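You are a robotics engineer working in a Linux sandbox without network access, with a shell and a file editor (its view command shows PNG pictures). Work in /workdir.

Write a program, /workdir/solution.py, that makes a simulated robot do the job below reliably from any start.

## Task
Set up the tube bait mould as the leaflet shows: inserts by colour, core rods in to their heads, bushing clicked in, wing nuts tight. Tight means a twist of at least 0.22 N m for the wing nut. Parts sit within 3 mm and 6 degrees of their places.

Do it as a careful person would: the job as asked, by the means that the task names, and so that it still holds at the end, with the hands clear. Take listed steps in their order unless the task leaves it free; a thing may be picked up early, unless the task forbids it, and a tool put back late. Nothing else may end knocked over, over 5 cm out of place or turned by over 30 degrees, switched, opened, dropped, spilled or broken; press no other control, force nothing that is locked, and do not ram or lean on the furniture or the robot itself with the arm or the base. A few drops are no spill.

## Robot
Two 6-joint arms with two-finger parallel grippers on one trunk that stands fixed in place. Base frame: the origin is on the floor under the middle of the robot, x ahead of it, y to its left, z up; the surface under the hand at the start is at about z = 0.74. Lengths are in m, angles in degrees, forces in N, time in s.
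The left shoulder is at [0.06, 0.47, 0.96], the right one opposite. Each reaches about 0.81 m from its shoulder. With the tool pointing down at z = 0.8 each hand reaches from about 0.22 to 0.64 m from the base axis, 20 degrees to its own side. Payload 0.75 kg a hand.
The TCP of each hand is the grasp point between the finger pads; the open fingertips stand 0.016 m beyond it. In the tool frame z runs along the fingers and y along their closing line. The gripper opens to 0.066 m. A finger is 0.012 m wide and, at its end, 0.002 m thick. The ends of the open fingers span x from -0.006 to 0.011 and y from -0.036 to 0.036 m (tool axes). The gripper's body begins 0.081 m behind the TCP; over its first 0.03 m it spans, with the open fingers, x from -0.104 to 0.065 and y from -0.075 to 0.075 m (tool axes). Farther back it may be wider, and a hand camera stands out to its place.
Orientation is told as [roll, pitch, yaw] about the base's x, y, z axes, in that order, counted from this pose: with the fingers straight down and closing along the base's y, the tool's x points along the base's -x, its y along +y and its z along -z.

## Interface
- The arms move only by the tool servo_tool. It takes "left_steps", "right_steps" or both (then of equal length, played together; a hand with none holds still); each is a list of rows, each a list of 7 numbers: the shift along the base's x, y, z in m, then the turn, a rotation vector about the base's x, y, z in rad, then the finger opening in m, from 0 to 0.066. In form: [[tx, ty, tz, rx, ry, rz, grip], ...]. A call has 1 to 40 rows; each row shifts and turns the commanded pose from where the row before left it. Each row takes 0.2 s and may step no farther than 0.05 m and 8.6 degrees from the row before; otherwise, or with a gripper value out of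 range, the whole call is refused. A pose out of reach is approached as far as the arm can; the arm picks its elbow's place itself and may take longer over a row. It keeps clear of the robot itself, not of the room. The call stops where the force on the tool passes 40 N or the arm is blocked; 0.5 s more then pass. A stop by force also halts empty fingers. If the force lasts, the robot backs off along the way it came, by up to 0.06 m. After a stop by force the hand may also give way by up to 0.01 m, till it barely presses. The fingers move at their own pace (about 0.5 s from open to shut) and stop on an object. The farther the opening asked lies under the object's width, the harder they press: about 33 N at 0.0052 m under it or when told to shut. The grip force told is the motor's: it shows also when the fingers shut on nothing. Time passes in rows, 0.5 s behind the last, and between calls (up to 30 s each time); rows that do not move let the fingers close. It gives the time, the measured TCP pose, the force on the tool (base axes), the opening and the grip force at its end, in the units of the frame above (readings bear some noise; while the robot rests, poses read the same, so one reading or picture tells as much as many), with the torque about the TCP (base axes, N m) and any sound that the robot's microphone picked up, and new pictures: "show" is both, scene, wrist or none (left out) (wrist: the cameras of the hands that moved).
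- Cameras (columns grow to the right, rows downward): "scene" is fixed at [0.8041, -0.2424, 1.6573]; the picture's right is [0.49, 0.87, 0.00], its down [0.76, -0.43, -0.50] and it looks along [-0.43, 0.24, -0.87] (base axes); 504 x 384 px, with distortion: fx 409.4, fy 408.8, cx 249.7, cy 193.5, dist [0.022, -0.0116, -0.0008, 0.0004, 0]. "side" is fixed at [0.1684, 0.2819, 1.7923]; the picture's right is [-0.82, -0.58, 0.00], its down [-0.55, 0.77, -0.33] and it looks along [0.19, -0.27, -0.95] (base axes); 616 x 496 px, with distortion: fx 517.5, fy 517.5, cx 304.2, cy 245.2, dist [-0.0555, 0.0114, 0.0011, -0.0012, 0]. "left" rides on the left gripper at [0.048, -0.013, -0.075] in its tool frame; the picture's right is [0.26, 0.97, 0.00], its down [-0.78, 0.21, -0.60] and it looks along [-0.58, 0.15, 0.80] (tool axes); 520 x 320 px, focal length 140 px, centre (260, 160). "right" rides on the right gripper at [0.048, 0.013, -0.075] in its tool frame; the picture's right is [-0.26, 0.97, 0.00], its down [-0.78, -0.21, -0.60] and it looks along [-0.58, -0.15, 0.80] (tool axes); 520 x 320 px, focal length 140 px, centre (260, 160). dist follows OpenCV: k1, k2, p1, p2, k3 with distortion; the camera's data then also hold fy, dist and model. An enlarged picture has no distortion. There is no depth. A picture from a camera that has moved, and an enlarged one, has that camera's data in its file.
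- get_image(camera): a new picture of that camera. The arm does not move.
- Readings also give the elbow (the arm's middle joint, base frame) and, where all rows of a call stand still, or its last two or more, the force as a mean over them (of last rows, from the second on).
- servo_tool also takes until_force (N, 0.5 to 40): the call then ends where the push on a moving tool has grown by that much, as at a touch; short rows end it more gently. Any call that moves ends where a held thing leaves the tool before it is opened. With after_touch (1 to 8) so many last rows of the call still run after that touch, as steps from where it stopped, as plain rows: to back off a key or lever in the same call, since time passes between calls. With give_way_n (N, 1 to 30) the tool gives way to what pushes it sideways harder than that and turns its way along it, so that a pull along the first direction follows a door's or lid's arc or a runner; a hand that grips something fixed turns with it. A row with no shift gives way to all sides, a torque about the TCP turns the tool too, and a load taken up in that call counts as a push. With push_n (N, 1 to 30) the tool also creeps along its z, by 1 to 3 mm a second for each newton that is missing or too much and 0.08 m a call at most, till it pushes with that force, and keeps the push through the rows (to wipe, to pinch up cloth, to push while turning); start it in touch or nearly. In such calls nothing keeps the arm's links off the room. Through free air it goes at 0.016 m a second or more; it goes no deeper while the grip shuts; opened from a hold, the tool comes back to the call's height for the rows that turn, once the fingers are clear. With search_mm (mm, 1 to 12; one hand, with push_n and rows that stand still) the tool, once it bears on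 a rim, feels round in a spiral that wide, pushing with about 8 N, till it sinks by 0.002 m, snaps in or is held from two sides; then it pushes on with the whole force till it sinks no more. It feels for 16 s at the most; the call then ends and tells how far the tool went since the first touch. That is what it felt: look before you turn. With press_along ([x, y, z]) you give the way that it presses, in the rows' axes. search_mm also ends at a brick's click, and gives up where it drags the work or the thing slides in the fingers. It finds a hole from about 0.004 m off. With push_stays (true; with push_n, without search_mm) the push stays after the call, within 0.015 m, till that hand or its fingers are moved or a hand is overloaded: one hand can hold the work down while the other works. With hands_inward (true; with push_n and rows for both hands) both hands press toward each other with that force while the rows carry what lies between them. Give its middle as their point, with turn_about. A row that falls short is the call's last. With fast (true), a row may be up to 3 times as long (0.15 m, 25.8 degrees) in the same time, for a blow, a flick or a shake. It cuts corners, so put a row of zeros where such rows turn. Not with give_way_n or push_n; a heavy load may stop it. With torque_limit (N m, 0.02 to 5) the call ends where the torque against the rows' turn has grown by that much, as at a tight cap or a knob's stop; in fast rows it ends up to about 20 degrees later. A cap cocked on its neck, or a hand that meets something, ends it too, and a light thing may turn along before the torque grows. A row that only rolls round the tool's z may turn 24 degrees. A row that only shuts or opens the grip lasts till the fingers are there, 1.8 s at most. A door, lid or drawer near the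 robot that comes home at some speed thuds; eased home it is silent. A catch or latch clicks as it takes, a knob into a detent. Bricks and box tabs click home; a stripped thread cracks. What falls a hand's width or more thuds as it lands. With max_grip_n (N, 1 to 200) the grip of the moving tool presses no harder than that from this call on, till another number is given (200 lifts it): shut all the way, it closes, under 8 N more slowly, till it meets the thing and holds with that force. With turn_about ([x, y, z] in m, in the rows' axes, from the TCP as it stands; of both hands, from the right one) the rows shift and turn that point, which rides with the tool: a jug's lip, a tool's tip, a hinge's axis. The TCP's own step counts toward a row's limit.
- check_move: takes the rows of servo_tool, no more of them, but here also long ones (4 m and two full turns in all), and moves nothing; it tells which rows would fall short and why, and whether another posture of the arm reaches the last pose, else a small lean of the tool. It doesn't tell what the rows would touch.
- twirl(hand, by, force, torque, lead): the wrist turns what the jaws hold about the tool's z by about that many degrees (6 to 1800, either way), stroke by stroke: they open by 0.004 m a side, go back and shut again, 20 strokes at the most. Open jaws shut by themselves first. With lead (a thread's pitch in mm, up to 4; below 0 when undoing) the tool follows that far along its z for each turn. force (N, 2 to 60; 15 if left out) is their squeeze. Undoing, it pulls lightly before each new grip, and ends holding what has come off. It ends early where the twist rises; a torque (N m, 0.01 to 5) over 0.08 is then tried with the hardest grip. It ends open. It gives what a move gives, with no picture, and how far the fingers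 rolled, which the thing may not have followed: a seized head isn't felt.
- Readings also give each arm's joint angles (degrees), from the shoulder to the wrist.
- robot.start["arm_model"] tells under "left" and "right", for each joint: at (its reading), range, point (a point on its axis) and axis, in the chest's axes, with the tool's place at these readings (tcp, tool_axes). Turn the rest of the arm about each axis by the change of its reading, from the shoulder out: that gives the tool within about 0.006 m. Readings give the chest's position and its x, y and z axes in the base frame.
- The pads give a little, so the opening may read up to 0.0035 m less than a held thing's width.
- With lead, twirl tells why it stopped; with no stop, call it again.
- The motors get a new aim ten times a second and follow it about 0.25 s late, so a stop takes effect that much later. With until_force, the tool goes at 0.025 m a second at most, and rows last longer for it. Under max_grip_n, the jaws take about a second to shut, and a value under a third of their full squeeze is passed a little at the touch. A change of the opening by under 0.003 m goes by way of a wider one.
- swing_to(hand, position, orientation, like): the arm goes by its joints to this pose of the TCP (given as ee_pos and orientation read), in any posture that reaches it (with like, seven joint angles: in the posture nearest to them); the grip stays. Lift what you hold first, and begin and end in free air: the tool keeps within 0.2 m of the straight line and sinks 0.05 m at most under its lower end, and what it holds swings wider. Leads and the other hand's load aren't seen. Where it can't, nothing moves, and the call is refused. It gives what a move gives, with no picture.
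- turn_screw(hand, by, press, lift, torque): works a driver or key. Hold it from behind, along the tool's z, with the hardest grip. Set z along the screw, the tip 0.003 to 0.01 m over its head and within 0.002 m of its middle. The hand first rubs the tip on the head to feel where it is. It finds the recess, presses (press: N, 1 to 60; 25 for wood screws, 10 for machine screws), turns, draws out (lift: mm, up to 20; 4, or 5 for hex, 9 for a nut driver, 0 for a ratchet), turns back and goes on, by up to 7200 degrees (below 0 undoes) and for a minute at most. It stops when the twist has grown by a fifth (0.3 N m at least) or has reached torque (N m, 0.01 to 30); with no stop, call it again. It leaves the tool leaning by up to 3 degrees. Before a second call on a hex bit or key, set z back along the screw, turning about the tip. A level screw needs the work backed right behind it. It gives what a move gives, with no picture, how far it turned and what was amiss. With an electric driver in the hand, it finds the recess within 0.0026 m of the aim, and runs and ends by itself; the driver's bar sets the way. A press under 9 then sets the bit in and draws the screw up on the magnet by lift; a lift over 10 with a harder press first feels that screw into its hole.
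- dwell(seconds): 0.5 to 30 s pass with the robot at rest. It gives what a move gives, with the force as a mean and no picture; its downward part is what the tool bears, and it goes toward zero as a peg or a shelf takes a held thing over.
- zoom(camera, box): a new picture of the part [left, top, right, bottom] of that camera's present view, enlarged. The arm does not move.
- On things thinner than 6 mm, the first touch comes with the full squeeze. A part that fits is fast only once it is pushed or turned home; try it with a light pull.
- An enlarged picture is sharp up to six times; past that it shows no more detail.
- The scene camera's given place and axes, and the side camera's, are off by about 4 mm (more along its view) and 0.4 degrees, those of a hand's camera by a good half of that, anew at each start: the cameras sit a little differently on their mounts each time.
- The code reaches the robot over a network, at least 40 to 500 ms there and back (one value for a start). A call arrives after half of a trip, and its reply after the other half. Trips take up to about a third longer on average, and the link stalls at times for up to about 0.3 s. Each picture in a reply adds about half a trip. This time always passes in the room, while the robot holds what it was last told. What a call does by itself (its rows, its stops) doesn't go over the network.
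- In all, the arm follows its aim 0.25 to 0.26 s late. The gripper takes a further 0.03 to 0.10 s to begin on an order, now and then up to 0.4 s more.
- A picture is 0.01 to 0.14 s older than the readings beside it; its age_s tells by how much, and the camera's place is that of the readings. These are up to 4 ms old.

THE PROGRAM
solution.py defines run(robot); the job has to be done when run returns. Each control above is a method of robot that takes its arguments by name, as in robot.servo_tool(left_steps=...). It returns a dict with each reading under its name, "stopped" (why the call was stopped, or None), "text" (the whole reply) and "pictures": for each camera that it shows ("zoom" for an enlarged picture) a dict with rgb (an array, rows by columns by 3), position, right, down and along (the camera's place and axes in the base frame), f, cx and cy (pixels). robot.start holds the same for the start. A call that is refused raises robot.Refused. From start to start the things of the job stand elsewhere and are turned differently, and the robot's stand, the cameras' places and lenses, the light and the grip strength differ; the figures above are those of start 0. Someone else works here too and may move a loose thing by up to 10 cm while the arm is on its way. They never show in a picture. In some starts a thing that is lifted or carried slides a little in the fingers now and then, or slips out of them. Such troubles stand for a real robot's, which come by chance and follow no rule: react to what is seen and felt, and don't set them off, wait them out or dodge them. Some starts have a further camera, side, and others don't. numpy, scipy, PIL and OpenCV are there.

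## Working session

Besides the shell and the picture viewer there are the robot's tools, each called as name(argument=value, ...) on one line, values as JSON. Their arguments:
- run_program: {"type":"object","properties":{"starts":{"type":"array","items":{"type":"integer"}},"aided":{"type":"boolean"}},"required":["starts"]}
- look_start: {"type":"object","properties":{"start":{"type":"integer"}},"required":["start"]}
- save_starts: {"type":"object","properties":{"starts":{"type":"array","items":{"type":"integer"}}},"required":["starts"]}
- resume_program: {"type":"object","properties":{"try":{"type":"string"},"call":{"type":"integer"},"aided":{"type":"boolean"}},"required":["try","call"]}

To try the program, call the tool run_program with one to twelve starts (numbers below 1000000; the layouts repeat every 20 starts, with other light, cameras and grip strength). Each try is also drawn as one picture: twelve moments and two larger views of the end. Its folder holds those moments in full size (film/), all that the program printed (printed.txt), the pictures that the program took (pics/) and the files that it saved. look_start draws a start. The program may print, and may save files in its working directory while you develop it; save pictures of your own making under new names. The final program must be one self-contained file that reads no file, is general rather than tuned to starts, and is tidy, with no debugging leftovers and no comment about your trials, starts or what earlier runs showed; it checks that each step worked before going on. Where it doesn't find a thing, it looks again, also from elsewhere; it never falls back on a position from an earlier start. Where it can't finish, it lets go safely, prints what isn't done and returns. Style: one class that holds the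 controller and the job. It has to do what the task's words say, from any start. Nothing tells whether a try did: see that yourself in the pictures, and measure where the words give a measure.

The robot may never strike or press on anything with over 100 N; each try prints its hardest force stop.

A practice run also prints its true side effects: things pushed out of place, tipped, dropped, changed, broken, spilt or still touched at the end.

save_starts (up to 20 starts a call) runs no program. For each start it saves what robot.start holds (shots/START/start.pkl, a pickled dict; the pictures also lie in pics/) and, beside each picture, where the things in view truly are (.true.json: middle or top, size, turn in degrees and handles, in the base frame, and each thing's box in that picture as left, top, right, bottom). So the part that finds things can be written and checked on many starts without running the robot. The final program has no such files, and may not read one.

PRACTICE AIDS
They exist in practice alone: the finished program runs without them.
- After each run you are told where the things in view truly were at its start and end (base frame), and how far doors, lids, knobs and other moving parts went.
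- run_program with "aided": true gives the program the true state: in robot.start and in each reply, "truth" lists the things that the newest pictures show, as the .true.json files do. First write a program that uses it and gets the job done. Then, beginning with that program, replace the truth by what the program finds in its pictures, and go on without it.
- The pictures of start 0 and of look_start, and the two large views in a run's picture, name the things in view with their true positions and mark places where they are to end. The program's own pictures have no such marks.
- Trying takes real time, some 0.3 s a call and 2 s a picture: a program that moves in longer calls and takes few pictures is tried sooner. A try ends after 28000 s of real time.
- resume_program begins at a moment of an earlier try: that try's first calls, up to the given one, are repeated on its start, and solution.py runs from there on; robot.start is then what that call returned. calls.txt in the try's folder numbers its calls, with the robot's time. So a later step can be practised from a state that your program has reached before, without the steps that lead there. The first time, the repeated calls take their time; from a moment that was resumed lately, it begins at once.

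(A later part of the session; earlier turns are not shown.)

```bash
cd /workdir; d=$(ls -d runs/*|tail -1); cat $d/printed.txt | cut -c1-230; ls $d/pics | grep png; head -20 $d/calls.txt | cut -c1-200
```

```text
/workdir/runs/003_start0 2 True
left cmd [0.33 0.33 0.95] (0, 0, 0) err mm [-0.6  0.7 -0.1] [0.0, 0.4, 0.0] [5.9, -3.4, -0.1] [27.2, -6.0, 0.0, 118.6, 0.2, 67.9, 27.1] 2.2 None 1.95
clock: 2.2
left_ee_pos: [0.3294, 0.3307, 0.9499]
left_orientation: [0.0, 0.4, 0.0]
left_force: [5.9, -3.4, -0.1]
left_ft_torque: [0.14, 0.1, -0.03]
left_width: 0.0663
left_grasp_force: 0.0
left_joint angles: [27.2, -6.0, 0.0, 118.6, 0.2, 67.9, 27.1]
left_elbow: [0.0846, 0.4558, 1.2634]
right_ee_pos: [0.3363, -0.103, 1.0423]
right_orientation: [-0.7, 0.6, 0.3]
right_force: [-2.3, -3.1, -2.6]
right_ft_torque: [0.09, -0.12, 0.03]
right_width: 0.0658
right_grasp_force: 0.0
right_joint angles: [53.0, 21.1, 0.0, 64.4, 0.1, 95.4, 52.7]
right_elbow: [0.1574, -0.3408, 1.2193]
left joints allow a turn about the tool's z of: [200.0, -140.0]
chest position: [0.0001, -0.0002, 0.9601]
chest axes: [[1.0, 0.0, 0.0], [0.0, 1.0, 0.0], [0.0, 0.0, 1.0]]
right cmd [0.45 0.   0.95] (0, 0, 0) err mm [-34.7 -29.3  28.7] [0.4, -0.3, 0.2] [-3.6, -4.5, 0.0] [51.1, 55.1, 0.0, 16.3, 0.1, 108.1, 50.9] 4.0 None 2.29
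clock: 4.0
left_ee_pos: [0.329, 0.3311, 0.9491]
left_orientation: [0.0, 0.5, -0.1]
left_force: [4.9, -3.1, 0.4]
left_ft_torque: [0.13, 0.11, -0.02]
left_width: 0.0663
left_grasp_force: 0.0
left_joint angles: [27.2, -6.1, 0.0, 118.8, 0.3, 67.7, 26.9]
left_elbow: [0.0855, 0.4566, 1.2657]
right_ee_pos: [0.4153, -0.0293, 0.9787]
right_orientation: [0.4, -0.3, 0.2]
right_force: [-3.6, -4.5, 0.0]
right_ft_torque: [0.15, -0.11, 0.03]
right_width: 0.0658
right_grasp_force: 0.0
right_joint angles: [51.1, 55.1, 0.0, 16.3, 0.1, 108.1, 50.9]
right_elbow: [0.2353, -0.2514, 1.0836]
right hand out of reach, approached as far as the arm can: row 5 (row 5: the arm is stretched; short by 0.024 m and 0.0 degrees)
right joints allow a turn about the tool's z of: [120.0, -220.0]
chest position: [0.0001, -0.0002, 0.9601]
chest axes: [[1.0, 0.0, 0.0], [0.0, 1.0, 0.0], [0.0, 0.0, 1.0]]
right cmd [0.45 0.   0.95] (0, 0, 0) err mm [-35.  -29.7  27.4] [0.2, -0.1, 0.2] [-3.7, -4.1, -0.4] [51.1, 55.4, 0.0, 15.9, 0.1, 108.5, 50.9] 5.3 None 1.11
right cmd [0.45 0.   0.95] (0, 0, 0) err mm [-34.9 -29.7  27.4] [0.2, -0.1, 0.2] [-4.3, -4.5, -0.3] [51.1, 55.5, 0.0, 15.9, 0.1, 108.5, 50.9] 6.4 None 1.46
right cmd [0.45 0.   0.95] (0, 0, 0) err mm [-34.9 -29.7  27.3] [0.2, -0.1, 0.2] [-4.1, -4.5, -0.5] [51.1, 55.5, 0.0, 15.8, 0.1, 108.5, 50.9] 7.5 None 0.97
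right cmd [0.47 0.06 0.88] (0, 0, 0) err mm [-54.  -88.7  94.4] [0.2, -0.2, 0.2] [0.9, 0.7, 1.8] [51.1, 55.7, 0.0, 16.0, 0.1, 108.1, 50.9] 8.6 None 1.83
right cmd [0.47 0.06 0.83] (0, 0, 0) err mm [-55.5 -90.7  77.7] [-1.1, 0.9, 0.2] [11.4, 13.5, 0.1] [51.1, 50.6, 0.0, 38.9, 0.1, 92.0, 50.9] 10.0 None 2.17
2.00 times; it has an f, cx and cy of its own (320, 520, 3) 1.180065631866455 dict_keys(['stopped', 'text', '2.00 times; it has an f, cx and cy of its own', 'truth', 'pictures'])
2.00 times; it has an f, cx and cy of its own (320, 520, 3) 1.0994718074798584 dict_keys(['stopped', 'text', '2.00 times; it has an f, cx and cy of its own', 'truth', 'pictures'])
2.00 times; it has an f, cx and cy of its own (320, 520, 3) 1.2234766483306885 dict_keys(['stopped', 'text', '2.00 times; it has an f, cx and cy of its own', 'truth', 'pictures'])
2.00 times; it has an f, cx and cy of its own (320, 520, 3) 1.2523367404937744 dict_keys(['stopped', 'text', '2.00 times; it has an f, cx and cy of its own', 'truth', 'pictures'])
right cmd [0.471 0.06  0.83 ] (0, 0, 0) err mm [-55.5 -89.6  81.7] [-0.7, 0.6, 0.2] [-2.4, -2.4, -2.8] [51.1, 50.4, 0.0, 38.4, 0.1, 92.1, 50.8] 13.6 None 1.14
right cmd [0.472 0.06  0.83 ] (0, 0, 0) err mm [-56.4 -89.6  82. ] [-0.6, 0.6, 0.3] [-2.5, -2.5, -2.3] [51.1, 50.4, 0.0, 38.4, 0.1, 92.1, 50.8] 14.7 None 0.98
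right cmd [0.473 0.06  0.83 ] (0, 0, 0) err mm [-56.6 -88.9  85.5] [-0.4, 0.4, 0.3] [-5.2, -5.8, -2.4] [51.1, 50.4, 0.0, 37.8, 0.1, 92.4, 50.7] 15.8 None 0.98
right cmd [0.474 0.06  0.83 ] (0, 0, 0) err mm [-55.7 -88.3  91.6] [0.0, 0.0, 0.3] [-8.9, -10.5, -1.6] [51.0, 50.4, 0.0, 36.5, 0.1, 93.1, 50.6] 16.8 None 1.01
right cmd [0.475 0.06  0.83 ] (0, 0, 0) err mm [-56.3 -88.5  91.6] [0.0, 0.0, 0.3] [-7.1, -9.4, -1.8] [50.9, 50.4, 0.0, 36.5, 0.1, 93.1, 50.6] 17.9 None 1.47
right cmd [0.476 0.06  0.83 ] (0, 0, 0) err mm [-56.9 -87.9  93. ] [0.1, 0.0, 0.3] [-6.4, -6.8, -0.9] [50.9, 50.6, 0.0, 35.9, 0.1, 93.4, 50.6] 19.0 None 0.99
right cmd [0.477 0.06  0.83 ] (0, 0, 0) err mm [-57.3 -88.8  93.6] [0.1, -0.1, 0.3] [-9.5, -11.2, -1.9] [50.8, 50.6, 0.0, 35.8, 0.1, 93.5, 50.5] 20.1 None 1.0
right cmd [0.478 0.06  0.83 ] (0, 0, 0) err mm [-57.1 -88.3  93.7] [0.1, -0.1, 0.3] [-9.4, -11.0, -2.1] [50.7, 51.1, 0.0, 34.9, 0.1, 93.9, 50.4] 21.2 None 0.99
right cmd [0.477 0.06  0.83 ] (0, 0, 0) err mm [-56.2 -88.5  92.2] [0.0, 0.0, 0.3] [4.1, 4.3, 3.4] [50.7, 51.0, 0.0, 35.2, 0.1, 93.8, 50.4] 22.2 None 0.98
right cmd [0.476 0.06  0.83 ] (0, 0, 0) err mm [-55.9 -89.3  90.2] [-0.2, 0.2, 0.2] [5.9, 6.7, 2.8] [50.7, 51.0, 0.0, 35.6, 0.1, 93.7, 50.4] 23.3 None 1.47
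right cmd [0.475 0.06  0.83 ] (0, 0, 0) err mm [-55.7 -90.3  86.7] [-0.5, 0.5, 0.2] [8.3, 9.0, 1.6] [50.7, 51.0, 0.0, 36.4, 0.1, 93.4, 50.4] 24.4 None 1.0
right cmd [0.474 0.06  0.83 ] (0, 0, 0) err mm [-54.8 -90.4  86.5] [-0.5, 0.5, 0.2] [4.9, 6.5, 1.0] [50.7, 51.0, 0.0, 36.4, 0.1, 93.3, 50.4] 25.5 None 0.99
right cmd [0.473 0.06  0.83 ] (0, 0, 0) err mm [-54.3 -90.9  83.6] [-0.7, 0.6, 0.2] [9.6, 11.3, 1.1] [50.7, 50.9, 0.0, 37.0, 0.1, 93.0, 50.4] 26.6 None 0.99
right cmd [0.472 0.06  0.83 ] (0, 0, 0) err mm [-54. -92.  80.] [-1.0, 0.8, 0.2] [10.7, 14.0, 1.8] [50.7, 50.9, 0.0, 37.8, 0.1, 92.6, 50.4] 27.6 None 0.99
right cmd [0.471 0.06  0.83 ] (0, 0, 0) err mm [-54.4 -92.5  79. ] [-1.0, 0.9, 0.2] [11.0, 14.2, -0.4] [50.8, 50.4, 0.0, 39.0, 0.1, 92.0, 50.5] 28.7 None 1.5
right cmd [0.47 0.06 0.83] (0, 0, 0) err mm [-54.4 -92.6  79.9] [-1.0, 0.9, 0.2] [11.0, 13.0, 1.5] [50.9, 50.2, 0.0, 39.2, 0.1, 92.0, 50.6] 29.8 None 0.99
right cmd [0.47  0.061 0.83 ] (0, 0, 0) err mm [-54.7 -93.3  80.2] [-1.0, 0.8, 0.2] [6.6, 8.5, -0.4] [50.9, 50.2, 0.0, 39.2, 0.1, 92.0, 50.6] 30.9 None 0.99
right cmd [0.47  0.062 0.83 ] (0, 0, 0) err mm [-54.7 -92.4  82.9] [-0.7, 0.6, 0.3] [0.0, 0.0, -2.0] [51.0, 50.1, 0.0, 38.7, 0.1, 92.1, 50.7] 32.1 None 1.15
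right cmd [0.47  0.063 0.83 ] (0, 0, 0) err mm [-54.4 -92.9  84.9] [-0.5, 0.5, 0.3] [-3.5, -5.6, -2.8] [51.1, 50.1, 0.0, 38.3, 0.1, 92.3, 50.8] 33.2 None 0.99
right cmd [0.47  0.064 0.83 ] (0, 0, 0) err mm [-53.3 -92.4  90.4] [-0.1, 0.1, 0.2] [-6.8, -9.6, -2.4] [51.1, 50.2, 0.0, 37.2, 0.0, 92.8, 50.8] 34.3 None 1.51
right cmd [0.47  0.065 0.83 ] (0, 0, 0) err mm [-53.3 -92.   93.3] [0.1, -0.1, 0.2] [-9.4, -11.1, -1.7] [51.2, 50.2, 0.0, 36.6, 0.0, 93.1, 50.9] 35.4 None 1.02
right cmd [0.47  0.066 0.83 ] (0, 0, 0) err mm [-52.8 -91.7  93.6] [0.1, -0.1, 0.3] [-9.0, -11.8, -2.1] [51.2, 50.8, 0.0, 35.4, 0.0, 93.7, 50.9] 36.5 None 1.04
right cmd [0.47  0.067 0.83 ] (0, 0, 0) err mm [-53.2 -91.   94. ] [0.1, -0.1, 0.3] [-8.9, -12.7, -2.8] [51.4, 51.3, 0.0, 34.3, 0.0, 94.2, 51.1] 37.5 None 1.01
right cmd [0.47  0.068 0.83 ] (0, 0, 0) err mm [-53.2 -91.5  93.2] [0.1, -0.1, 0.3] [-8.4, -11.7, -3.1] [51.4, 51.5, 0.0, 34.1, 0.0, 94.3, 51.1] 38.6 None 0.99
right cmd [0.47  0.067 0.83 ] (0, 0, 0) err mm [-53.8 -91.1  90.1] [-0.1, 0.1, 0.3] [4.9, 5.8, 2.3] [51.4, 51.5, 0.0, 34.8, 0.0, 93.9, 51.1] 39.7 None 1.48
right cmd [0.47  0.066 0.83 ] (0, 0, 0) err mm [-54.1 -90.3  89.4] [-0.2, 0.1, 0.3] [5.6, 5.3, 2.7] [51.4, 51.5, 0.0, 35.0, 0.0, 93.8, 51.1] 40.8 None 0.98
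right cmd [0.47  0.065 0.83 ] (0, 0, 0) err mm [-55.  -90.6  85. ] [-0.5, 0.4, 0.3] [7.6, 8.8, 1.7] [51.4, 51.4, 0.0, 35.9, 0.0, 93.4, 51.1] 41.9 None 0.97
right cmd [0.47  0.064 0.83 ] (0, 0, 0) err mm [-55.5 -89.7  83.9] [-0.7, 0.5, 0.3] [8.4, 11.1, 1.8] [51.4, 51.4, 0.0, 36.1, 0.0, 93.4, 51.1] 43.0 None 0.96
right cmd [0.47  0.063 0.83 ] (0, 0, 0) err mm [-56.  -89.6  81.6] [-0.8, 0.7, 0.3] [9.2, 13.1, 1.0] [51.4, 51.4, 0.0, 36.6, 0.0, 93.1, 51.1] 44.0 None 0.98
right cmd [0.47  0.062 0.83 ] (0, 0, 0) err mm [-55.9 -88.6  81.8] [-0.8, 0.7, 0.3] [9.7, 11.4, 0.7] [51.4, 51.3, 0.0, 36.7, 0.0, 93.1, 51.1] 45.1 None 1.45
right cmd [0.47  0.061 0.83 ] (0, 0, 0) err mm [-56.2 -88.6  78. ] [-1.1, 0.9, 0.3] [11.9, 14.5, 0.6] [51.3, 51.3, 0.0, 37.5, 0.0, 92.6, 51.0] 46.2 None 1.01
right cmd [0.47 0.06 0.83] (0, 0, 0) err mm [-56.1 -88.7  77.2] [-1.1, 0.9, 0.3] [11.5, 15.0, 1.1] [51.3, 51.0, 0.0, 38.2, 0.0, 92.2, 51.0] 47.3 None 1.0
right cmd [0.47  0.06  0.831] (0, 0, 0) err mm [-56.  -88.9  76.4] [-1.1, 0.9, 0.3] [6.2, 6.6, -2.4] [51.3, 51.0, 0.0, 38.2, 0.0, 92.2, 50.9] 48.4 None 1.01
right cmd [0.47  0.06  0.832] (0, 0, 0) err mm [-56.1 -88.8  78.1] [-0.9, 0.7, 0.3] [10.2, 14.4, 0.3] [51.3, 50.6, 0.0, 38.3, 0.0, 92.2, 50.9] 49.5 None 0.98
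right cmd [0.47  0.06  0.833] (0, 0, 0) err mm [-56.2 -89.5  77.3] [-1.0, 0.8, 0.3] [4.8, 6.5, -2.1] [51.2, 50.6, 0.0, 38.3, 0.0, 92.4, 50.9] 50.5 None 1.43
right cmd [0.47  0.06  0.834] (0, 0, 0) err mm [-56.2 -89.7  78. ] [-1.0, 0.8, 0.3] [5.5, 7.4, -0.9] [51.2, 50.4, 0.0, 38.3, 0.0, 92.5, 50.9] 51.7 None 1.04
right cmd [0.47  0.06  0.835] (0, 0, 0) err mm [-56.7 -90.3  77.5] [-1.1, 0.9, 0.3] [3.4, 4.0, -3.4] [51.2, 50.4, 0.0, 38.3, 0.0, 92.8, 50.9] 52.9 None 1.03
right cmd [0.47  0.06  0.836] (0, 0, 0) err mm [-57.1 -90.8  77. ] [-1.2, 1.0, 0.2] [3.8, 2.4, -3.1] [51.2, 50.4, 0.0, 38.2, 0.0, 93.0, 50.9] 54.0 None 1.0
right cmd [0.47  0.06  0.837] (0, 0, 0) err mm [-56.6 -90.7  79.3] [-1.1, 0.9, 0.2] [-0.1, 0.6, -3.6] [51.2, 50.4, 0.0, 37.6, 0.0, 93.5, 50.9] 55.0 None 0.94
right cmd [0.47  0.06  0.838] (0, 0, 0) err mm [-56.7 -90.6  79.2] [-1.0, 0.8, 0.2] [1.1, 2.7, -3.3] [51.2, 50.3, 0.0, 37.5, 0.0, 93.5, 50.9] 56.1 None 1.51
right cmd [0.47  0.06  0.837] (0, 0, 0) err mm [-56.6 -90.6  80.6] [-1.0, 0.8, 0.2] [5.6, 5.7, -1.3] [51.2, 50.3, 0.0, 37.5, 0.0, 93.5, 50.9] 57.2 None 0.97
right cmd [0.47  0.06  0.836] (0, 0, 0) err mm [-56.6 -90.5  82. ] [-1.0, 0.8, 0.2] [7.1, 9.2, -0.2] [51.2, 50.3, 0.0, 37.5, 0.0, 93.5, 50.9] 58.3 None 1.0
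right cmd [0.47  0.06  0.835] (0, 0, 0) err mm [-56.2 -90.1  83. ] [-0.8, 0.7, 0.2] [10.1, 12.3, 1.9] [51.2, 50.2, 0.0, 37.6, 0.0, 93.3, 50.9] 59.4 None 0.98
right cmd [0.47  0.06  0.834] (0, 0, 0) err mm [-56.5 -90.8  80.6] [-1.0, 0.8, 0.2] [10.6, 14.8, 0.7] [51.2, 50.2, 0.0, 38.3, 0.0, 92.8, 50.9] 60.4 None 0.97
right cmd [0.47  0.06  0.833] (0, 0, 0) err mm [-56.4 -90.7  81.7] [-1.0, 0.8, 0.2] [10.6, 14.3, 0.9] [51.2, 50.1, 0.0, 38.4, 0.0, 92.7, 50.9] 61.5 None 1.44
right cmd [0.47  0.06  0.832] (0, 0, 0) err mm [-56.2 -90.5  82.7] [-0.9, 0.7, 0.2] [8.5, 10.6, 0.3] [51.2, 50.1, 0.0, 38.5, 0.0, 92.6, 50.9] 62.6 None 0.98
right cmd [0.47  0.06  0.831] (0, 0, 0) err mm [-55.9 -90.1  82.9] [-0.8, 0.6, 0.2] [10.1, 11.4, 1.3] [51.2, 50.1, 0.0, 38.7, 0.0, 92.3, 50.9] 63.7 None 0.94
right cmd [0.47 0.06 0.83] (0, 0, 0) err mm [-56.4 -90.6  80.9] [-0.9, 0.8, 0.2] [9.5, 13.3, 0.7] [51.2, 50.0, 0.0, 39.3, 0.0, 91.9, 50.9] 64.8 None 1.0
clock: 68.6
left_ee_pos: [0.328, 0.3317, 0.9501]
left_orientation: [-0.3, 0.2, 0.0]
left_force: [0.8, -0.7, -0.5]
left_mean force: [0.55, -0.44, -0.2]
left_ft_torque: [0.01, 0.03, 0.02]
left_width: 0.0663
left_grasp_force: 0.1
left_joint angles: [27.1, -6.6, 0.0, 119.2, 0.4, 67.5, 26.9]
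left_elbow: [0.0818, 0.46, 1.2636]
right_ee_pos: [0.4135, -0.0308, 0.9115]
right_orientation: [-0.9, 0.7, 0.2]
right_force: [9.4, 11.2, 0.6]
right_mean force: [9.95, 12.37, 0.92]
right_ft_torque: [-0.15, 0.1, 0.02]
right_width: 0.0658
right_grasp_force: 0.0
right_joint angles: [51.2, 49.9, 0.0, 39.4, 0.0, 91.8, 50.9]
right_elbow: [0.2287, -0.2601, 1.1086]
chest position: [0.0001, -0.0002, 0.9601]
chest axes: [[1.0, 0.0, 0.0], [0.0, 1.0, 0.0], [0.0, 0.0, 1.0]]
right cmd [0.47 0.06 0.83] (0, 0, 0) err mm [-56.6 -91.4  79.7] [-1.0, 0.7, 0.2] [1.7, 1.5, -2.7] [51.2, 49.8, 0.0, 39.9, 0.0, 91.5, 50.9] 71.1 None 3.63
000_left.png
000_right.png
000_scene.png
000_side.png
002_right.png
007_right.png
008_right.png
009_zoom.png
011_zoom.png
012_zoom.png
013_zoom.png
073_right.png
073_scene.png
074_zoom.png
1 2.2 s servo_tool
2 4.0 s servo_tool
3 5.3 s servo_tool
4 6.4 s servo_tool
5 7.5 s servo_tool
6 8.6 s servo_tool
7 10.0 s servo_tool
8 10.6 s zoom
9 11.2 s zoom
10 11.8 s zoom
11 12.3 s zoom
12 13.6 s servo_tool
13 14.7 s servo_tool
14 15.8 s servo_tool
15 16.8 s servo_tool
16 17.9 s servo_tool
17 19.0 s servo_tool
18 20.1 s servo_tool
19 21.2 s servo_tool
20 22.2 s servo_tool
```

```bash
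cd /workdir; cat > v/m.py <<'EOF'
#!/usr/bin/env python3
"""montage: m.py out.png cols scale files..."""
import sys
from PIL import Image, ImageDraw
out,cols,sc=sys.argv[1],int(sys.argv[2]),float(sys.argv[3])
ims=[Image.open(f).convert('RGB') for f in sys.argv[4:]]
w=int(max(i.width for i in ims)*sc);h=int(max(i.height for i in ims)*sc)
W=Image.new('RGB',(w*cols,h*((len(ims)+cols-1)//cols)))
for k,(i,f) in enumerate(zip(ims,sys.argv[4:])):
    i=i.resize((int(i.width*sc),int(i.height*sc)),Image.LANCZOS)
    ImageDraw.Draw(i).text((3,3),f.split('/')[-1][:-4],fill=(255,255,0))
    W.paste(i,((k%cols)*w,(k//cols)*h))
W.save(out)
EOF
d=runs/003_start0/pics; python3 v/m.py v/a.png 2 1.3 $d/008_right.png $d/009_zoom.png $d/073_right.png $d/074_zoom.png
```

```text
(no output)
```

View /workdir/v/a.png

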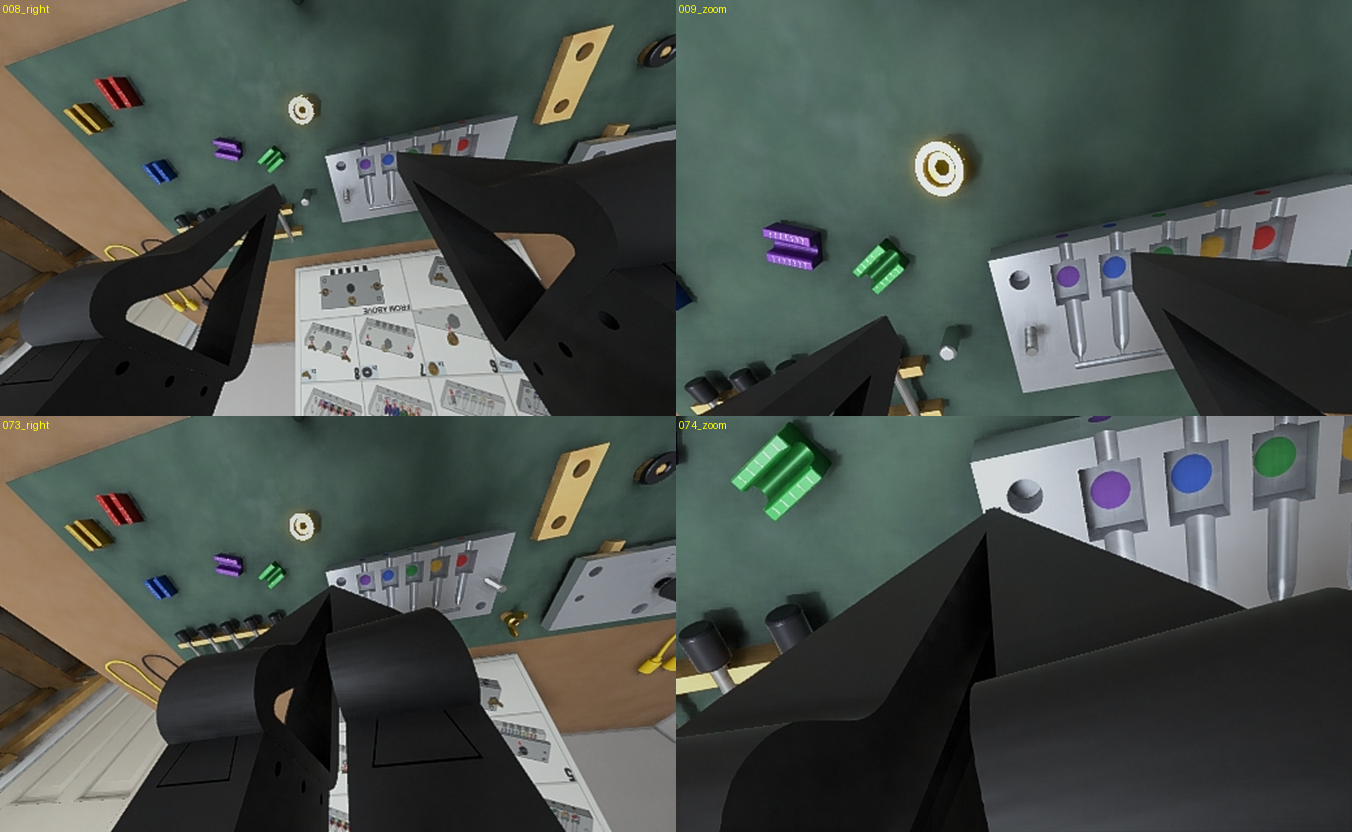

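```bash
cd /workdir; mkdir -p dev; cat > dev/lib.py <<'EOF'
import numpy as np, pickle, time, os
from scipy.spatial.transform import Rotation as Rot
np.set_printoptions(precision=4,suppress=True,linewidth=200)
R0=np.diag([-1.,1,-1])
def Rof(o): return Rot.from_euler('xyz',o,degrees=True).as_matrix()@R0
def rv(w): return Rot.from_rotvec(w).as_matrix()
def logR(R): return Rot.from_matrix(R).as_rotvec()
IDX=[0,1,3,4,5,6]
class Kin:
    def __init__(s,start,h):
        m=start['arm_model'][h]; s.h=h
        c=np.array(start['chest position'])
        s.at=np.radians(m['at'])[IDX]; s.pt=np.array(m['point'])[IDX]+np.array([0,0,0.96]); s.ax=np.array(m['axis'])[IDX]
        s.ax/=np.linalg.norm(s.ax,axis=1)[:,None]
        s.tcp=np.array(m['tcp'])+np.array([0,0,0.96]); s.R=Rot.from_matrix(np.array(m['tool_axes']).T).as_matrix()
        s.lim=np.radians(m['range'])[IDX]
    def fk(s,q,jac=False):
        R=np.eye(3);t=np.zeros(3);A=[];P=[]
        for i in range(6):
            A.append(R@s.ax[i]);P.append(R@s.pt[i]+t)
            Ri=rv(s.ax[i]*(q[i]-s.at[i])); t=t+R@(s.pt[i]-Ri@s.pt[i]); R=R@Ri
        p=R@s.tcp+t
        if jac:
            A=np.array(A);P=np.array(P)
            return p,R@s.R,np.vstack([np.cross(A,p-P).T,A.T])
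        return p,R@s.R
    def ik(s,p,R,q):
        q=np.array(q,float)
        for k in range(60):
            pp,RR,J=s.fk(q,True)
            e=np.r_[p-pp,logR(R@RR.T)]
            if np.abs(e).max()<1e-7: break
            d=np.linalg.solve(J.T@J+1e-6*np.eye(6),J.T@e)
            q+=d*min(1,0.3/np.abs(d).max())
        return q,np.abs(e).max()
class Dev:
    def __init__(s,robot):
        s.robot=robot; s.r=robot.start; s.log=[('start',{},robot.start,None)]
        st=robot.start if 'arm_model' in robot.start else pickle.load(open('/workdir/shots/0/start.pkl','rb'))
        s.kin={h:Kin(st,h) for h in ('left','right')}
        s.cmd={h:[np.array(s.r[h+'_ee_pos']),Rof(s.r[h+'_orientation'])] for h in s.kin}
        s.grip={h:0.066 for h in s.kin}
        s.out=open('log.txt','w')
    def p(s,*a): print(*a,file=s.out,flush=True)
    def call(s,name,tag=None,**kw):
        r=getattr(s.robot,name)(**kw)
        if 'left_ee_pos' in r: s.r=r
        s.log.append((name,dict(kw,tag=tag),r,{h:[x.copy() for x in s.cmd[h]] for h in s.cmd}))
        return r
    def q(s,h,r=None):
        r=r or s.r
        return np.radians(r[h+'_joint angles'])[IDX]
    def pose(s,h): return np.array(s.r[h+'_ee_pos']),Rof(s.r[h+'_orientation'])
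    def path(s,h,poses,show='none',g=None,tail=0,tag=None,**kw):
        if g is not None: s.grip[h]=g
        rows=[]
        for p,R in poses:
            rows.append([*map(float,p-s.cmd[h][0]),*map(float,logR(R@s.cmd[h][1].T)),s.grip[h]]); s.cmd[h]=[np.array(p,float),R]
        rows+=[[0,0,0,0,0,0,s.grip[h]]]*tail
        return s.call('servo_tool',tag=tag,**{h+'_steps':rows},show=show,**kw)
    def go(s,h,p,R=None,step=0.03,n=None,**kw):
        p=np.array(p,float); p0,Ra=s.cmd[h]
        if R is None: R=Ra
        elif np.ndim(R)==1: R=Rof(R)
        w=logR(R@Ra.T)
        n=n or int(max(1,np.ceil(np.linalg.norm(p-p0)/step),np.ceil(np.degrees(np.linalg.norm(w))/8)))
        return s.path(h,[(p0+(p-p0)*k/n,rv(w*k/n)@Ra) for k in range(1,n+1)],**kw)
    def zoom_at(s,cam,pic,P,fac=6,tag=None):
        d=np.array(P)-pic['position']; z=d@pic['along']
        u=pic['f']*(d@pic['right'])/z+pic['cx']; v=pic['f']*(d@pic['down'])/z+pic['cy']
        H,W=pic['rgb'].shape[:2]; w,hh=W/fac/2,H/fac/2
        u=np.clip(u,w,W-w);v=np.clip(v,hh,H-hh)
        return s.call('zoom',tag=tag,camera=cam,box=[int(round(x)) for x in (u-w,v-hh,u+w,v+hh)])
    def save(s): pickle.dump(s.log,open('log.pkl','wb'))
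EOF
cat > dev/exp.py <<'EOF'
from lib import *
def run(robot):
    d=Dev(robot)
    try:
        d.go('right',[0.30,-0.42,0.95])
        d.go('left',[0.28,0.5,0.97])
        for cam in ('scene','side'):
            pic=d.call('get_image',camera=cam)['pictures'][cam]
            for P,f in (([.47,.08,.77],4.5),([.535,.34,.78],4.5),([.40,.33,.76],6),([.526,-.21,.76],4.5),([.42,-.12,.76],6)):
                d.zoom_at(cam,pic,P,f,tag=cam)
        h='left';k=d.kin[h]
        d.go(h,[0.42,0.15,0.86],(0,0,0))
        q0,_=k.ik(*d.cmd[h],d.q(h))
        for j in range(6):
            seq=[0.5,1,1.5,2,2.5,3,2.5,2,1.5,1,.5,0,-.5,-1,-1.5,-2,-3,0]
            for a in seq:
                q=q0.copy();q[j]+=np.radians(a)
                d.path(h,[k.fk(q)],tag=('fr',j,a))
        for i in range(4): d.call('dwell',tag='dw',seconds=2)
    finally: d.save()
EOF
cat > solution.py <<'EOF'
import sys
sys.path.insert(0,'/workdir/dev')
from exp import run
EOF
```

```text
(no output)
```

run_program(starts=[0])

```text
start 0: the program ran to its end; ended at 147 s after 127 calls; force stops 0; side effects: none; picture: runs/004_start0/film.png
truly, at the start (base frame, m): guide pin middle [0.303, -0.042, 0.766], turned -22.0 degrees; guide pin middle [0.489, -0.092, 0.766], turned -31.0 degrees; red skirt insert middle [0.331, -0.245, 0.759], turned -95.0 degrees; core rod middle [0.526, -0.14, 0.765], turned -90.0 degrees; gold skirt insert middle [0.344, -0.3, 0.759], turned -83.0 degrees; core rod middle [0.526, -0.178, 0.765], turned -90.0 degrees; green skirt insert middle [0.43, -0.119, 0.759], turned -153.0 degrees; core rod middle [0.526, -0.216, 0.765], turned -90.0 degrees; blue skirt insert middle [0.415, -0.27, 0.759], turned -90.0 degrees; core rod middle [0.526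, -0.254, 0.765], turned -90.0 degrees; purple skirt insert middle [0.407, -0.166, 0.759], turned -25.0 degrees; core rod middle [0.526, -0.292, 0.765], turned -90.0 degrees; tube mould lid middle [0.535, 0.34, 0.784], turned -90.0 degrees; clamp washer middle [0.41, 0.275, 0.761], turned -90.0 degrees; clamp washer middle [0.41, 0.325, 0.761], turned -90.0 degrees; sprue bushing middle [0.385, -0.063, 0.762], turned 37.0 degrees
truly, at the end (base frame, m): guide pin middle [0.303, -0.042, 0.766], turned -22.0 degrees; guide pin middle [0.489, -0.092, 0.766], turned -31.0 degrees; red skirt insert middle [0.331, -0.245, 0.759], turned -95.0 degrees; core rod middle [0.526, -0.14, 0.765], turned -90.0 degrees; gold skirt insert middle [0.344, -0.3, 0.759], turned -83.0 degrees; core rod middle [0.526, -0.178, 0.765], turned -90.0 degrees; green skirt insert middle [0.43, -0.119, 0.759], turned -153.0 degrees; core rod middle [0.526, -0.216, 0.765], turned -90.0 degrees; blue skirt insert middle [0.415, -0.27, 0.759], turned -90.0 degrees; core rod middle [0.526, -0.254, 0.765], turned -90.0 degrees; purple skirt insert middle [0.407, -0.166, 0.759], turned -25.0 degrees; core rod middle [0.526, -0.292, 0.765], turned -90.0 degrees; tube mould lid middle [0.535, 0.34, 0.784], turned -90.0 degrees; clamp washer middle [0.41, 0.275, 0.761], turned -90.0 degrees; clamp washer middle [0.41, 0.325, 0.761], turned -90.0 degrees; sprue bushing middle [0.385, -0.063, 0.762], turned 37.0 degrees
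```

```bash
cd /workdir; cat > dev/an1.py <<'EOF'
from lib import *
import sys,glob
L=pickle.load(open(sorted(glob.glob('/workdir/runs/*'))[-1]+'/log.pkl','rb'))
k=Kin(L[0][2],'left'); h='left'
rows={}
for n,kw,r,c in L[1:]:
    if kw['tag'] and (kw['tag'][0]=='fr' or kw['tag']=='dw'):
        qr=np.radians(r[h+'_joint angles'])[IDX]
        qc,_=k.ik(*c[h],qr); qm,_=k.ik(np.array(r[h+'_ee_pos']),Rof(r[h+'_orientation']),qr)
        J=k.fk(qr,True)[2]; tau=J.T@np.r_[r[h+'_force'],r[h+'_ft_torque']]
        t=kw['tag']
        if t=='dw': print('dw',np.degrees(qr-qc).round(2),tau.round(2)); continue
        j=t[1]
        rows.setdefault(j,[]).append((t[2],np.degrees(qr-qc)[j],np.degrees(qm-qc)[j],tau[j]))
        if t[2]==0: print(j,np.degrees(qr-qc).round(2),tau.round(2),(k.fk(qr)[0]-r[h+'_ee_pos'])*1000)
for j in rows:
    print('joint',j); print(np.array(rows[j]).T.round(2))
EOF
cd dev; python3 an1.py
```

```text
0 [ 0.17 -0.26  0.96  0.17 -0.83 -0.07] [-0.33 -0.99 -1.5  -0.06 -0.78  0.01] [-0.0736  0.3074 -0.2888]
0 [ 0.17 -0.26  0.76  0.17 -0.13 -0.17] [0.14 0.94 2.32 0.04 1.2  0.02] [ 0.3539  0.2719 -0.0351]
1 [-0.03  1.04  0.66  0.17 -0.63 -0.17] [-0.1   0.66 -2.    0.04 -1.64  0.01] [-0.1084  0.2865 -0.341 ]
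1 [-0.03 -0.56  0.76  0.17 -0.93 -0.27] [ 0.21 -0.82 -0.06  0.08  0.21  0.01] [-0.3525  0.0194 -0.1149]
2 [-0.03 -0.36  1.16  0.27 -0.23 -0.27] [-0.19  0.99  2.17 -0.13  1.27 -0.04] [0.044  0.2447 0.1111]
2 [-0.03 -0.26  0.66  0.17 -0.73 -0.17] [-0.24  0.09 -0.84 -0.06 -0.56  0.  ] [ 0.0583  0.2525 -0.6621]
3 [-0.03 -0.26  0.76  0.37 -0.23  0.03] [ 0.16  0.07  0.38  0.14  0.13 -0.  ] [-0.3928  0.211  -0.2342]
3 [ 0.07 -0.26  0.76 -0.03 -0.43 -0.07] [-0.46 -0.44 -0.66 -0.24 -0.26 -0.04] [-0.0865 -0.3276  0.3593]
4 [-0.03 -0.16  0.56  0.37 -0.03 -0.37] [ 0.12  0.03  0.36  0.01  0.37 -0.01] [-0.1973  0.0342 -0.1195]
4 [-0.03 -0.16  0.56  0.17 -0.43 -0.17] [ 0.35  0.39  0.22  0.19 -0.12  0.02] [-0.0322  0.2858 -0.3274]
5 [-0.03 -0.16  0.36  0.07 -0.33  0.53] [-0.34 -0.77 -1.54 -0.04 -0.73  0.02] [ 0.0653 -0.1982  0.6235]
5 [-0.03 -0.06  0.46  0.27 -0.23 -0.57] [ 0.2   0.27  1.32  0.01  0.81 -0.02] [-0.2718  0.0503 -0.0882]
dw [-0.03 -0.06  0.46  0.37 -0.23 -0.57] [ 0.07  0.49  0.77 -0.03  0.34 -0.02]
dw [-0.03 -0.06  0.46  0.37 -0.23 -0.57] [ 0.49 -0.21 -0.08  0.1   0.   -0.02]
dw [-0.03 -0.06  0.46  0.37 -0.23 -0.57] [ 0.24  0.07  0.44  0.04  0.27 -0.01]
dw [-0.13 -0.06  0.36  0.37 -0.23 -0.57] [ 0.16  0.02  0.25 -0.    0.16 -0.02]
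joint 0
[[ 0.5   1.    1.5   2.    2.5   3.    2.5   2.    1.5   1.    0.5   0.   -0.5  -1.   -1.5  -2.   -3.    0.  ]
 [-0.13 -0.13 -0.03 -0.13 -0.23 -0.13  0.07 -0.13  0.17  0.17 -0.03  0.17  0.27  0.27  0.17  0.27 -0.03  0.17]
 [-0.05 -0.16  0.01 -0.12 -0.26 -0.07  0.09 -0.14  0.09  0.14 -0.02  0.22  0.29  0.24  0.2   0.33  0.02  0.24]
 [-0.05  0.26 -0.11 -1.06 -0.1   0.31 -0.45 -0.43  0.14 -0.14  0.26 -0.33  0.16  0.07  0.01 -0.24 -0.01  0.14]]
joint 1
[[ 0.5   1.    1.5   2.    2.5   3.    2.5   2.    1.5   1.    0.5   0.   -0.5  -1.   -1.5  -2.   -3.    0.  ]
 [-0.76 -0.86 -0.86 -0.76 -0.66 -0.76 -0.26  0.34  0.74  1.04  1.24  1.04  1.14  1.14  1.14  1.14  1.14 -0.56]
 [-0.76 -0.86 -0.83 -0.76 -0.7  -0.74 -0.26  0.31  0.79  1.02  1.23  1.06  1.14  1.16  1.13  1.13  1.1  -0.54]
 [-1.   -0.75 -0.53 -1.06 -0.11 -0.71  0.42  1.3   0.57  0.39  0.84  0.66  1.16  0.85  1.12  0.92  0.51 -0.82]]
joint 2
[[ 0.5   1.    1.5   2.    2.5   3.    2.5   2.    1.5   1.    0.5   0.   -0.5  -1.   -1.5  -2.   -3.    0.  ]
 [ 0.26  0.46  0.16  0.26  0.06 -0.04  0.56  1.06  1.16  1.06  1.06  1.16  1.16  1.26  1.26  1.26  1.26  0.66]
 [ 0.31  0.47  0.15  0.33  0.12 -0.04  0.49  0.94  1.22  1.07  1.1   1.11  1.15  1.29  1.15  1.3   1.18  0.59]
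 [-0.27 -1.19 -0.53 -0.95 -0.95 -1.14 -0.85  1.6   2.07  1.91  1.35  2.17  1.95  1.82  2.05  2.37  2.34 -0.84]]
joint 3
[[ 0.5   1.    1.5   2.    2.5   3.    2.5   2.    1.5   1.    0.5   0.   -0.5  -1.   -1.5  -2.   -3.    0.  ]
 [-0.03 -0.33  0.07 -0.33 -0.13  0.07  0.47  0.37  0.27  0.17  0.67  0.37  0.57  0.47  0.67  0.47  0.37 -0.03]
 [-0.03 -0.3   0.06 -0.36 -0.23  0.06  0.47  0.34  0.29  0.16  0.58  0.38  0.66  0.51  0.71  0.53  0.34 -0.08]
 [-0.23 -0.21 -0.13  0.02 -0.05 -0.14 -0.01  0.18  0.06  0.11 -0.01  0.14  0.2   0.08  0.03  0.03 -0.06 -0.24]]
joint 4
[[ 0.5   1.    1.5   2.    2.5   3.    2.5   2.    1.5   1.    0.5   0.   -0.5  -1.   -1.5  -2.   -3.    0.  ]
 [-0.63 -0.73 -0.83 -0.73 -0.63 -0.33  0.17  0.07 -0.03 -0.23  0.17 -0.03 -0.53 -0.13  0.37  0.27 -0.03 -0.43]
 [-0.68 -0.74 -0.84 -0.66 -0.67 -0.36  0.19  0.02 -0.   -0.33  0.18 -0.09 -0.41 -0.07  0.35  0.29 -0.03 -0.4 ]
 [-0.1  -0.49 -0.54  0.04  0.22  1.2   1.23  0.75  0.32  0.16  0.84  0.37 -0.61  0.16  0.91  1.04 -0.12 -0.12]]
joint 5
[[ 0.5   1.    1.5   2.    2.5   3.    2.5   2.    1.5   1.    0.5   0.   -0.5  -1.   -1.5  -2.   -3.    0.  ]
 [-0.27 -0.77 -0.27 -0.37 -0.77 -0.17  0.23  0.13  0.13  0.03  0.23  0.53  0.03  0.43  0.33 -0.27 -0.07 -0.57]
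 [-0.23 -0.7  -0.27 -0.41 -0.86 -0.24  0.24  0.14  0.11 -0.    0.17  0.52  0.07  0.42  0.29 -0.26 -0.01 -0.62]
 [ 0.03 -0.06  0.01  0.04 -0.06 -0.01  0.06  0.02  0.07 -0.04  0.07  0.02 -0.02  0.05  0.07 -0.02  0.05 -0.02]]
```

```bash
cd /workdir; d=runs/004_start0/pics; ls $d | grep zoom.png; python3 v/m.py v/a.png 2 1.5 $(ls $d/*zoom.png | sed -n '1p;6p;3p;8p')
```

```text
005_zoom.png
006_zoom.png
007_zoom.png
008_zoom.png
009_zoom.png
011_zoom.png
012_zoom.png
013_zoom.png
015_zoom.png
016_zoom.png
```

View /workdir/v/a.png

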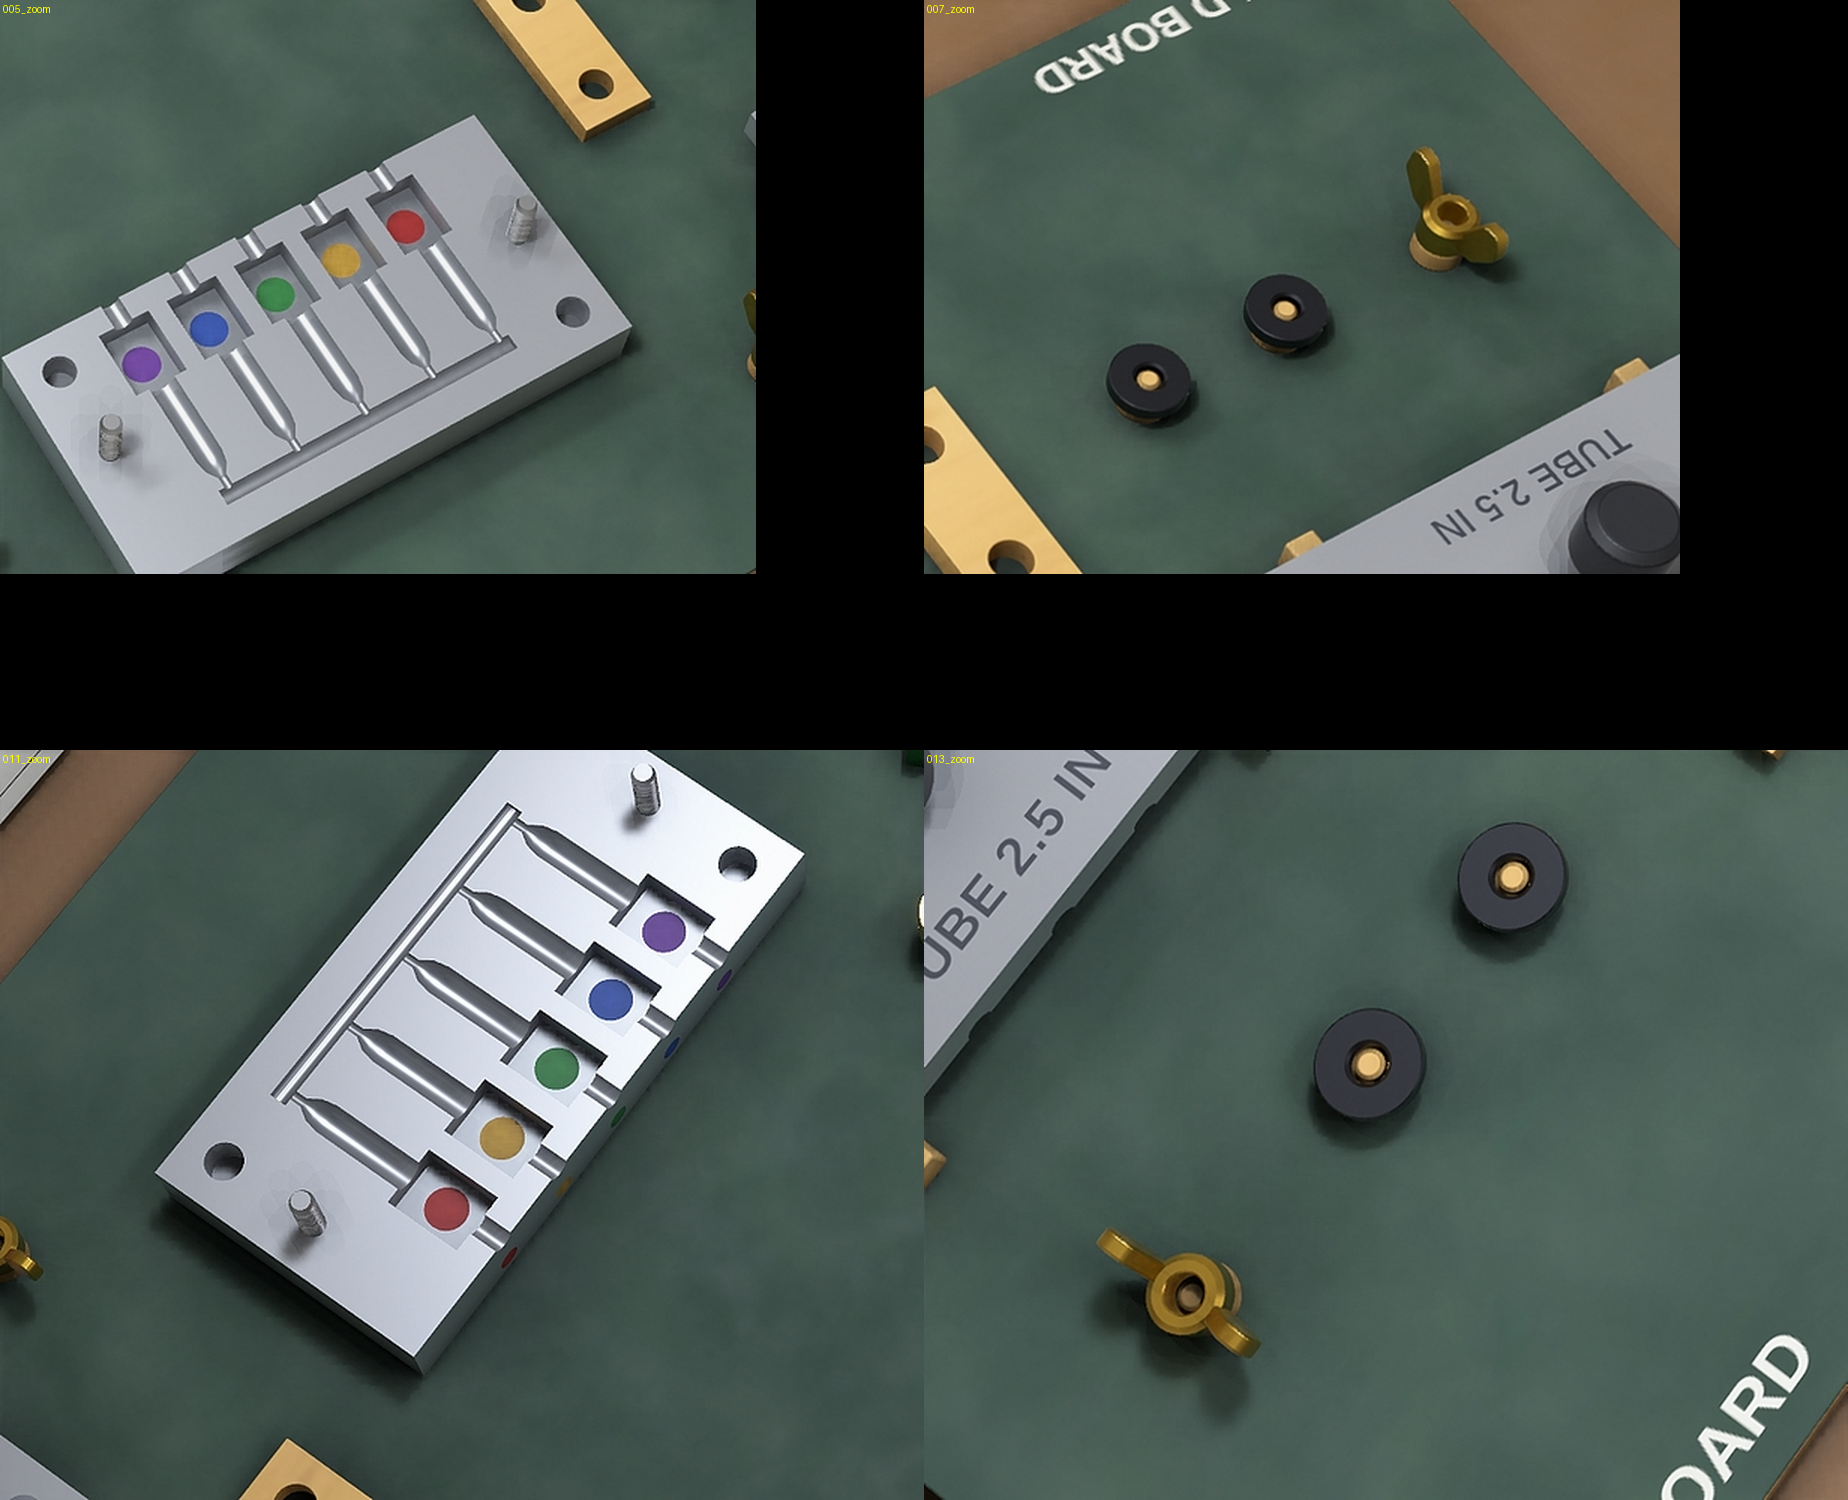

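```bash
cd /workdir; cat >> dev/lib.py <<'EOF'
SH={'left':np.array([.06,.47,.96]),'right':np.array([.06,-.47,.96])}
def toolR(yaw,tilt=0,az=None):
    """yaw deg; lean of the tip toward azimuth az by tilt"""
    az=yaw if az is None else az
    a=np.radians(az)
    return rv(np.radians(tilt)*np.array([np.sin(a),-np.cos(a),0]))@rv([0,0,np.radians(yaw)])@R0
def campose(start,h):
    p=start['pictures'][h]; R=Rof(start[h+'_orientation']); t=np.array(start[h+'_ee_pos'])
    return R.T@(p['position']-t), R.T@np.array([p['right'],p['down'],p['along']]).T
CAM={}
for _h,_s in (('left',-1),('right',1)):
    _R=np.array([[-0.26*_s,0.97,0],[-0.78,-0.21*_s,-0.6],[-0.58,-0.15*_s,0.8]]).T
    CAM[_h]=(np.array([.048,.013*_s,-.075]),Rot.from_matrix(_R).as_matrix())
def campic(d,h):
    p,R=d.pose(h); c,Rc=CAM[h]; Rw=R@Rc
    return dict(position=p+R@c,right=Rw[:,0],down=Rw[:,1],along=Rw[:,2],f=140.3,cx=260,cy=160,rgb=np.zeros((320,520,3)))
EOF
cat > dev/exp.py <<'EOF'
from lib import *
def run(robot):
    d=Dev(robot)
    def look(h,P,yaw,tilt,ahead=0.045,off=0.0,fac=3,tag=None):
        R=toolR(yaw,tilt); p=np.array(P)-R@np.array([off,0,ahead])
        up=max(d.cmd[h][0][2],p[2],0.88)
        d.go(h,[*d.cmd[h][0][:2],up]); d.go(h,[*p[:2],up],R); r=d.go(h,p,R,tail=1)
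        d.p(tag,r['stopped'],'reach' in r['text'],r[h+'_joint angles'])
        d.zoom_at(h,campic(d,h),P,fac,tag=tag)
    try:
        d.go('right',[0.30,-0.42,0.95])
        look('left',[.385,.385,.77],-10,0,0.05,fac=4,tag='nut0')
        look('left',[.385,.385,.77],-10,35,0.06,fac=4,tag='nut1')
        look('left',[.385,.385,.77],-70,35,0.06,fac=4,tag='nut2')
        look('left',[.41,.275,.762],-30,35,0.06,fac=4,tag='washer')
        look('left',[.535,.34,.795],-10,35,0.07,fac=2.5,tag='knob')
        look('left',[.535,.34,.79],-10,0,0.09,fac=1.5,tag='lid')
        look('left',[.47,.08,.775],-40,20,0.09,fac=1.5,tag='mould')
        look('left',[.47,.08,.775],-10,10,0.09,fac=1.5,tag='mould')
        look('left',[.47,.15,.785],-40,35,0.06,fac=3,tag='stud')
        d.go('left',[0.35,0.3,0.92],toolR(0)); d.go('left',[0.28,0.5,0.97])
        look('right',[.385,-.063,.762],45,35,0.05,fac=5,tag='bush')
        look('right',[.303,-.042,.766],45,35,0.05,fac=5,tag='pin')
        look('right',[.415,-.27,.759],0,35,0.05,fac=5,tag='ins')
        look('right',[.415,-.27,.759],70,25,0.05,fac=5,tag='ins')
        look('right',[.526,-.292,.765],70,25,0.06,fac=2.5,tag='rod')
        look('right',[.5,-.254,.765],0,20,0.05,fac=2.5,tag='rod')
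        d.go('right',[0.40,-0.25,0.90],toolR(40))
        pic=robot.start['pictures']['side']
        P=np.array([0.42,-0.12,0.95]); v=P-pic['position']; v/=np.linalg.norm(v)
        z=np.array([1,1,0.]); z-=v*(z@v); z/=np.linalg.norm(z)
        for k,x in enumerate((v,np.cross(v,z))):
            R=np.array([x,np.cross(z,x),z]).T
            r=d.go('right',P,R,g=0.03,tail=2)
            d.p(r['text'])
            d.zoom_at('side',pic,P-0.04*z,5,tag='grip')
    finally: d.save()
EOF
```

```text
(no output)
```

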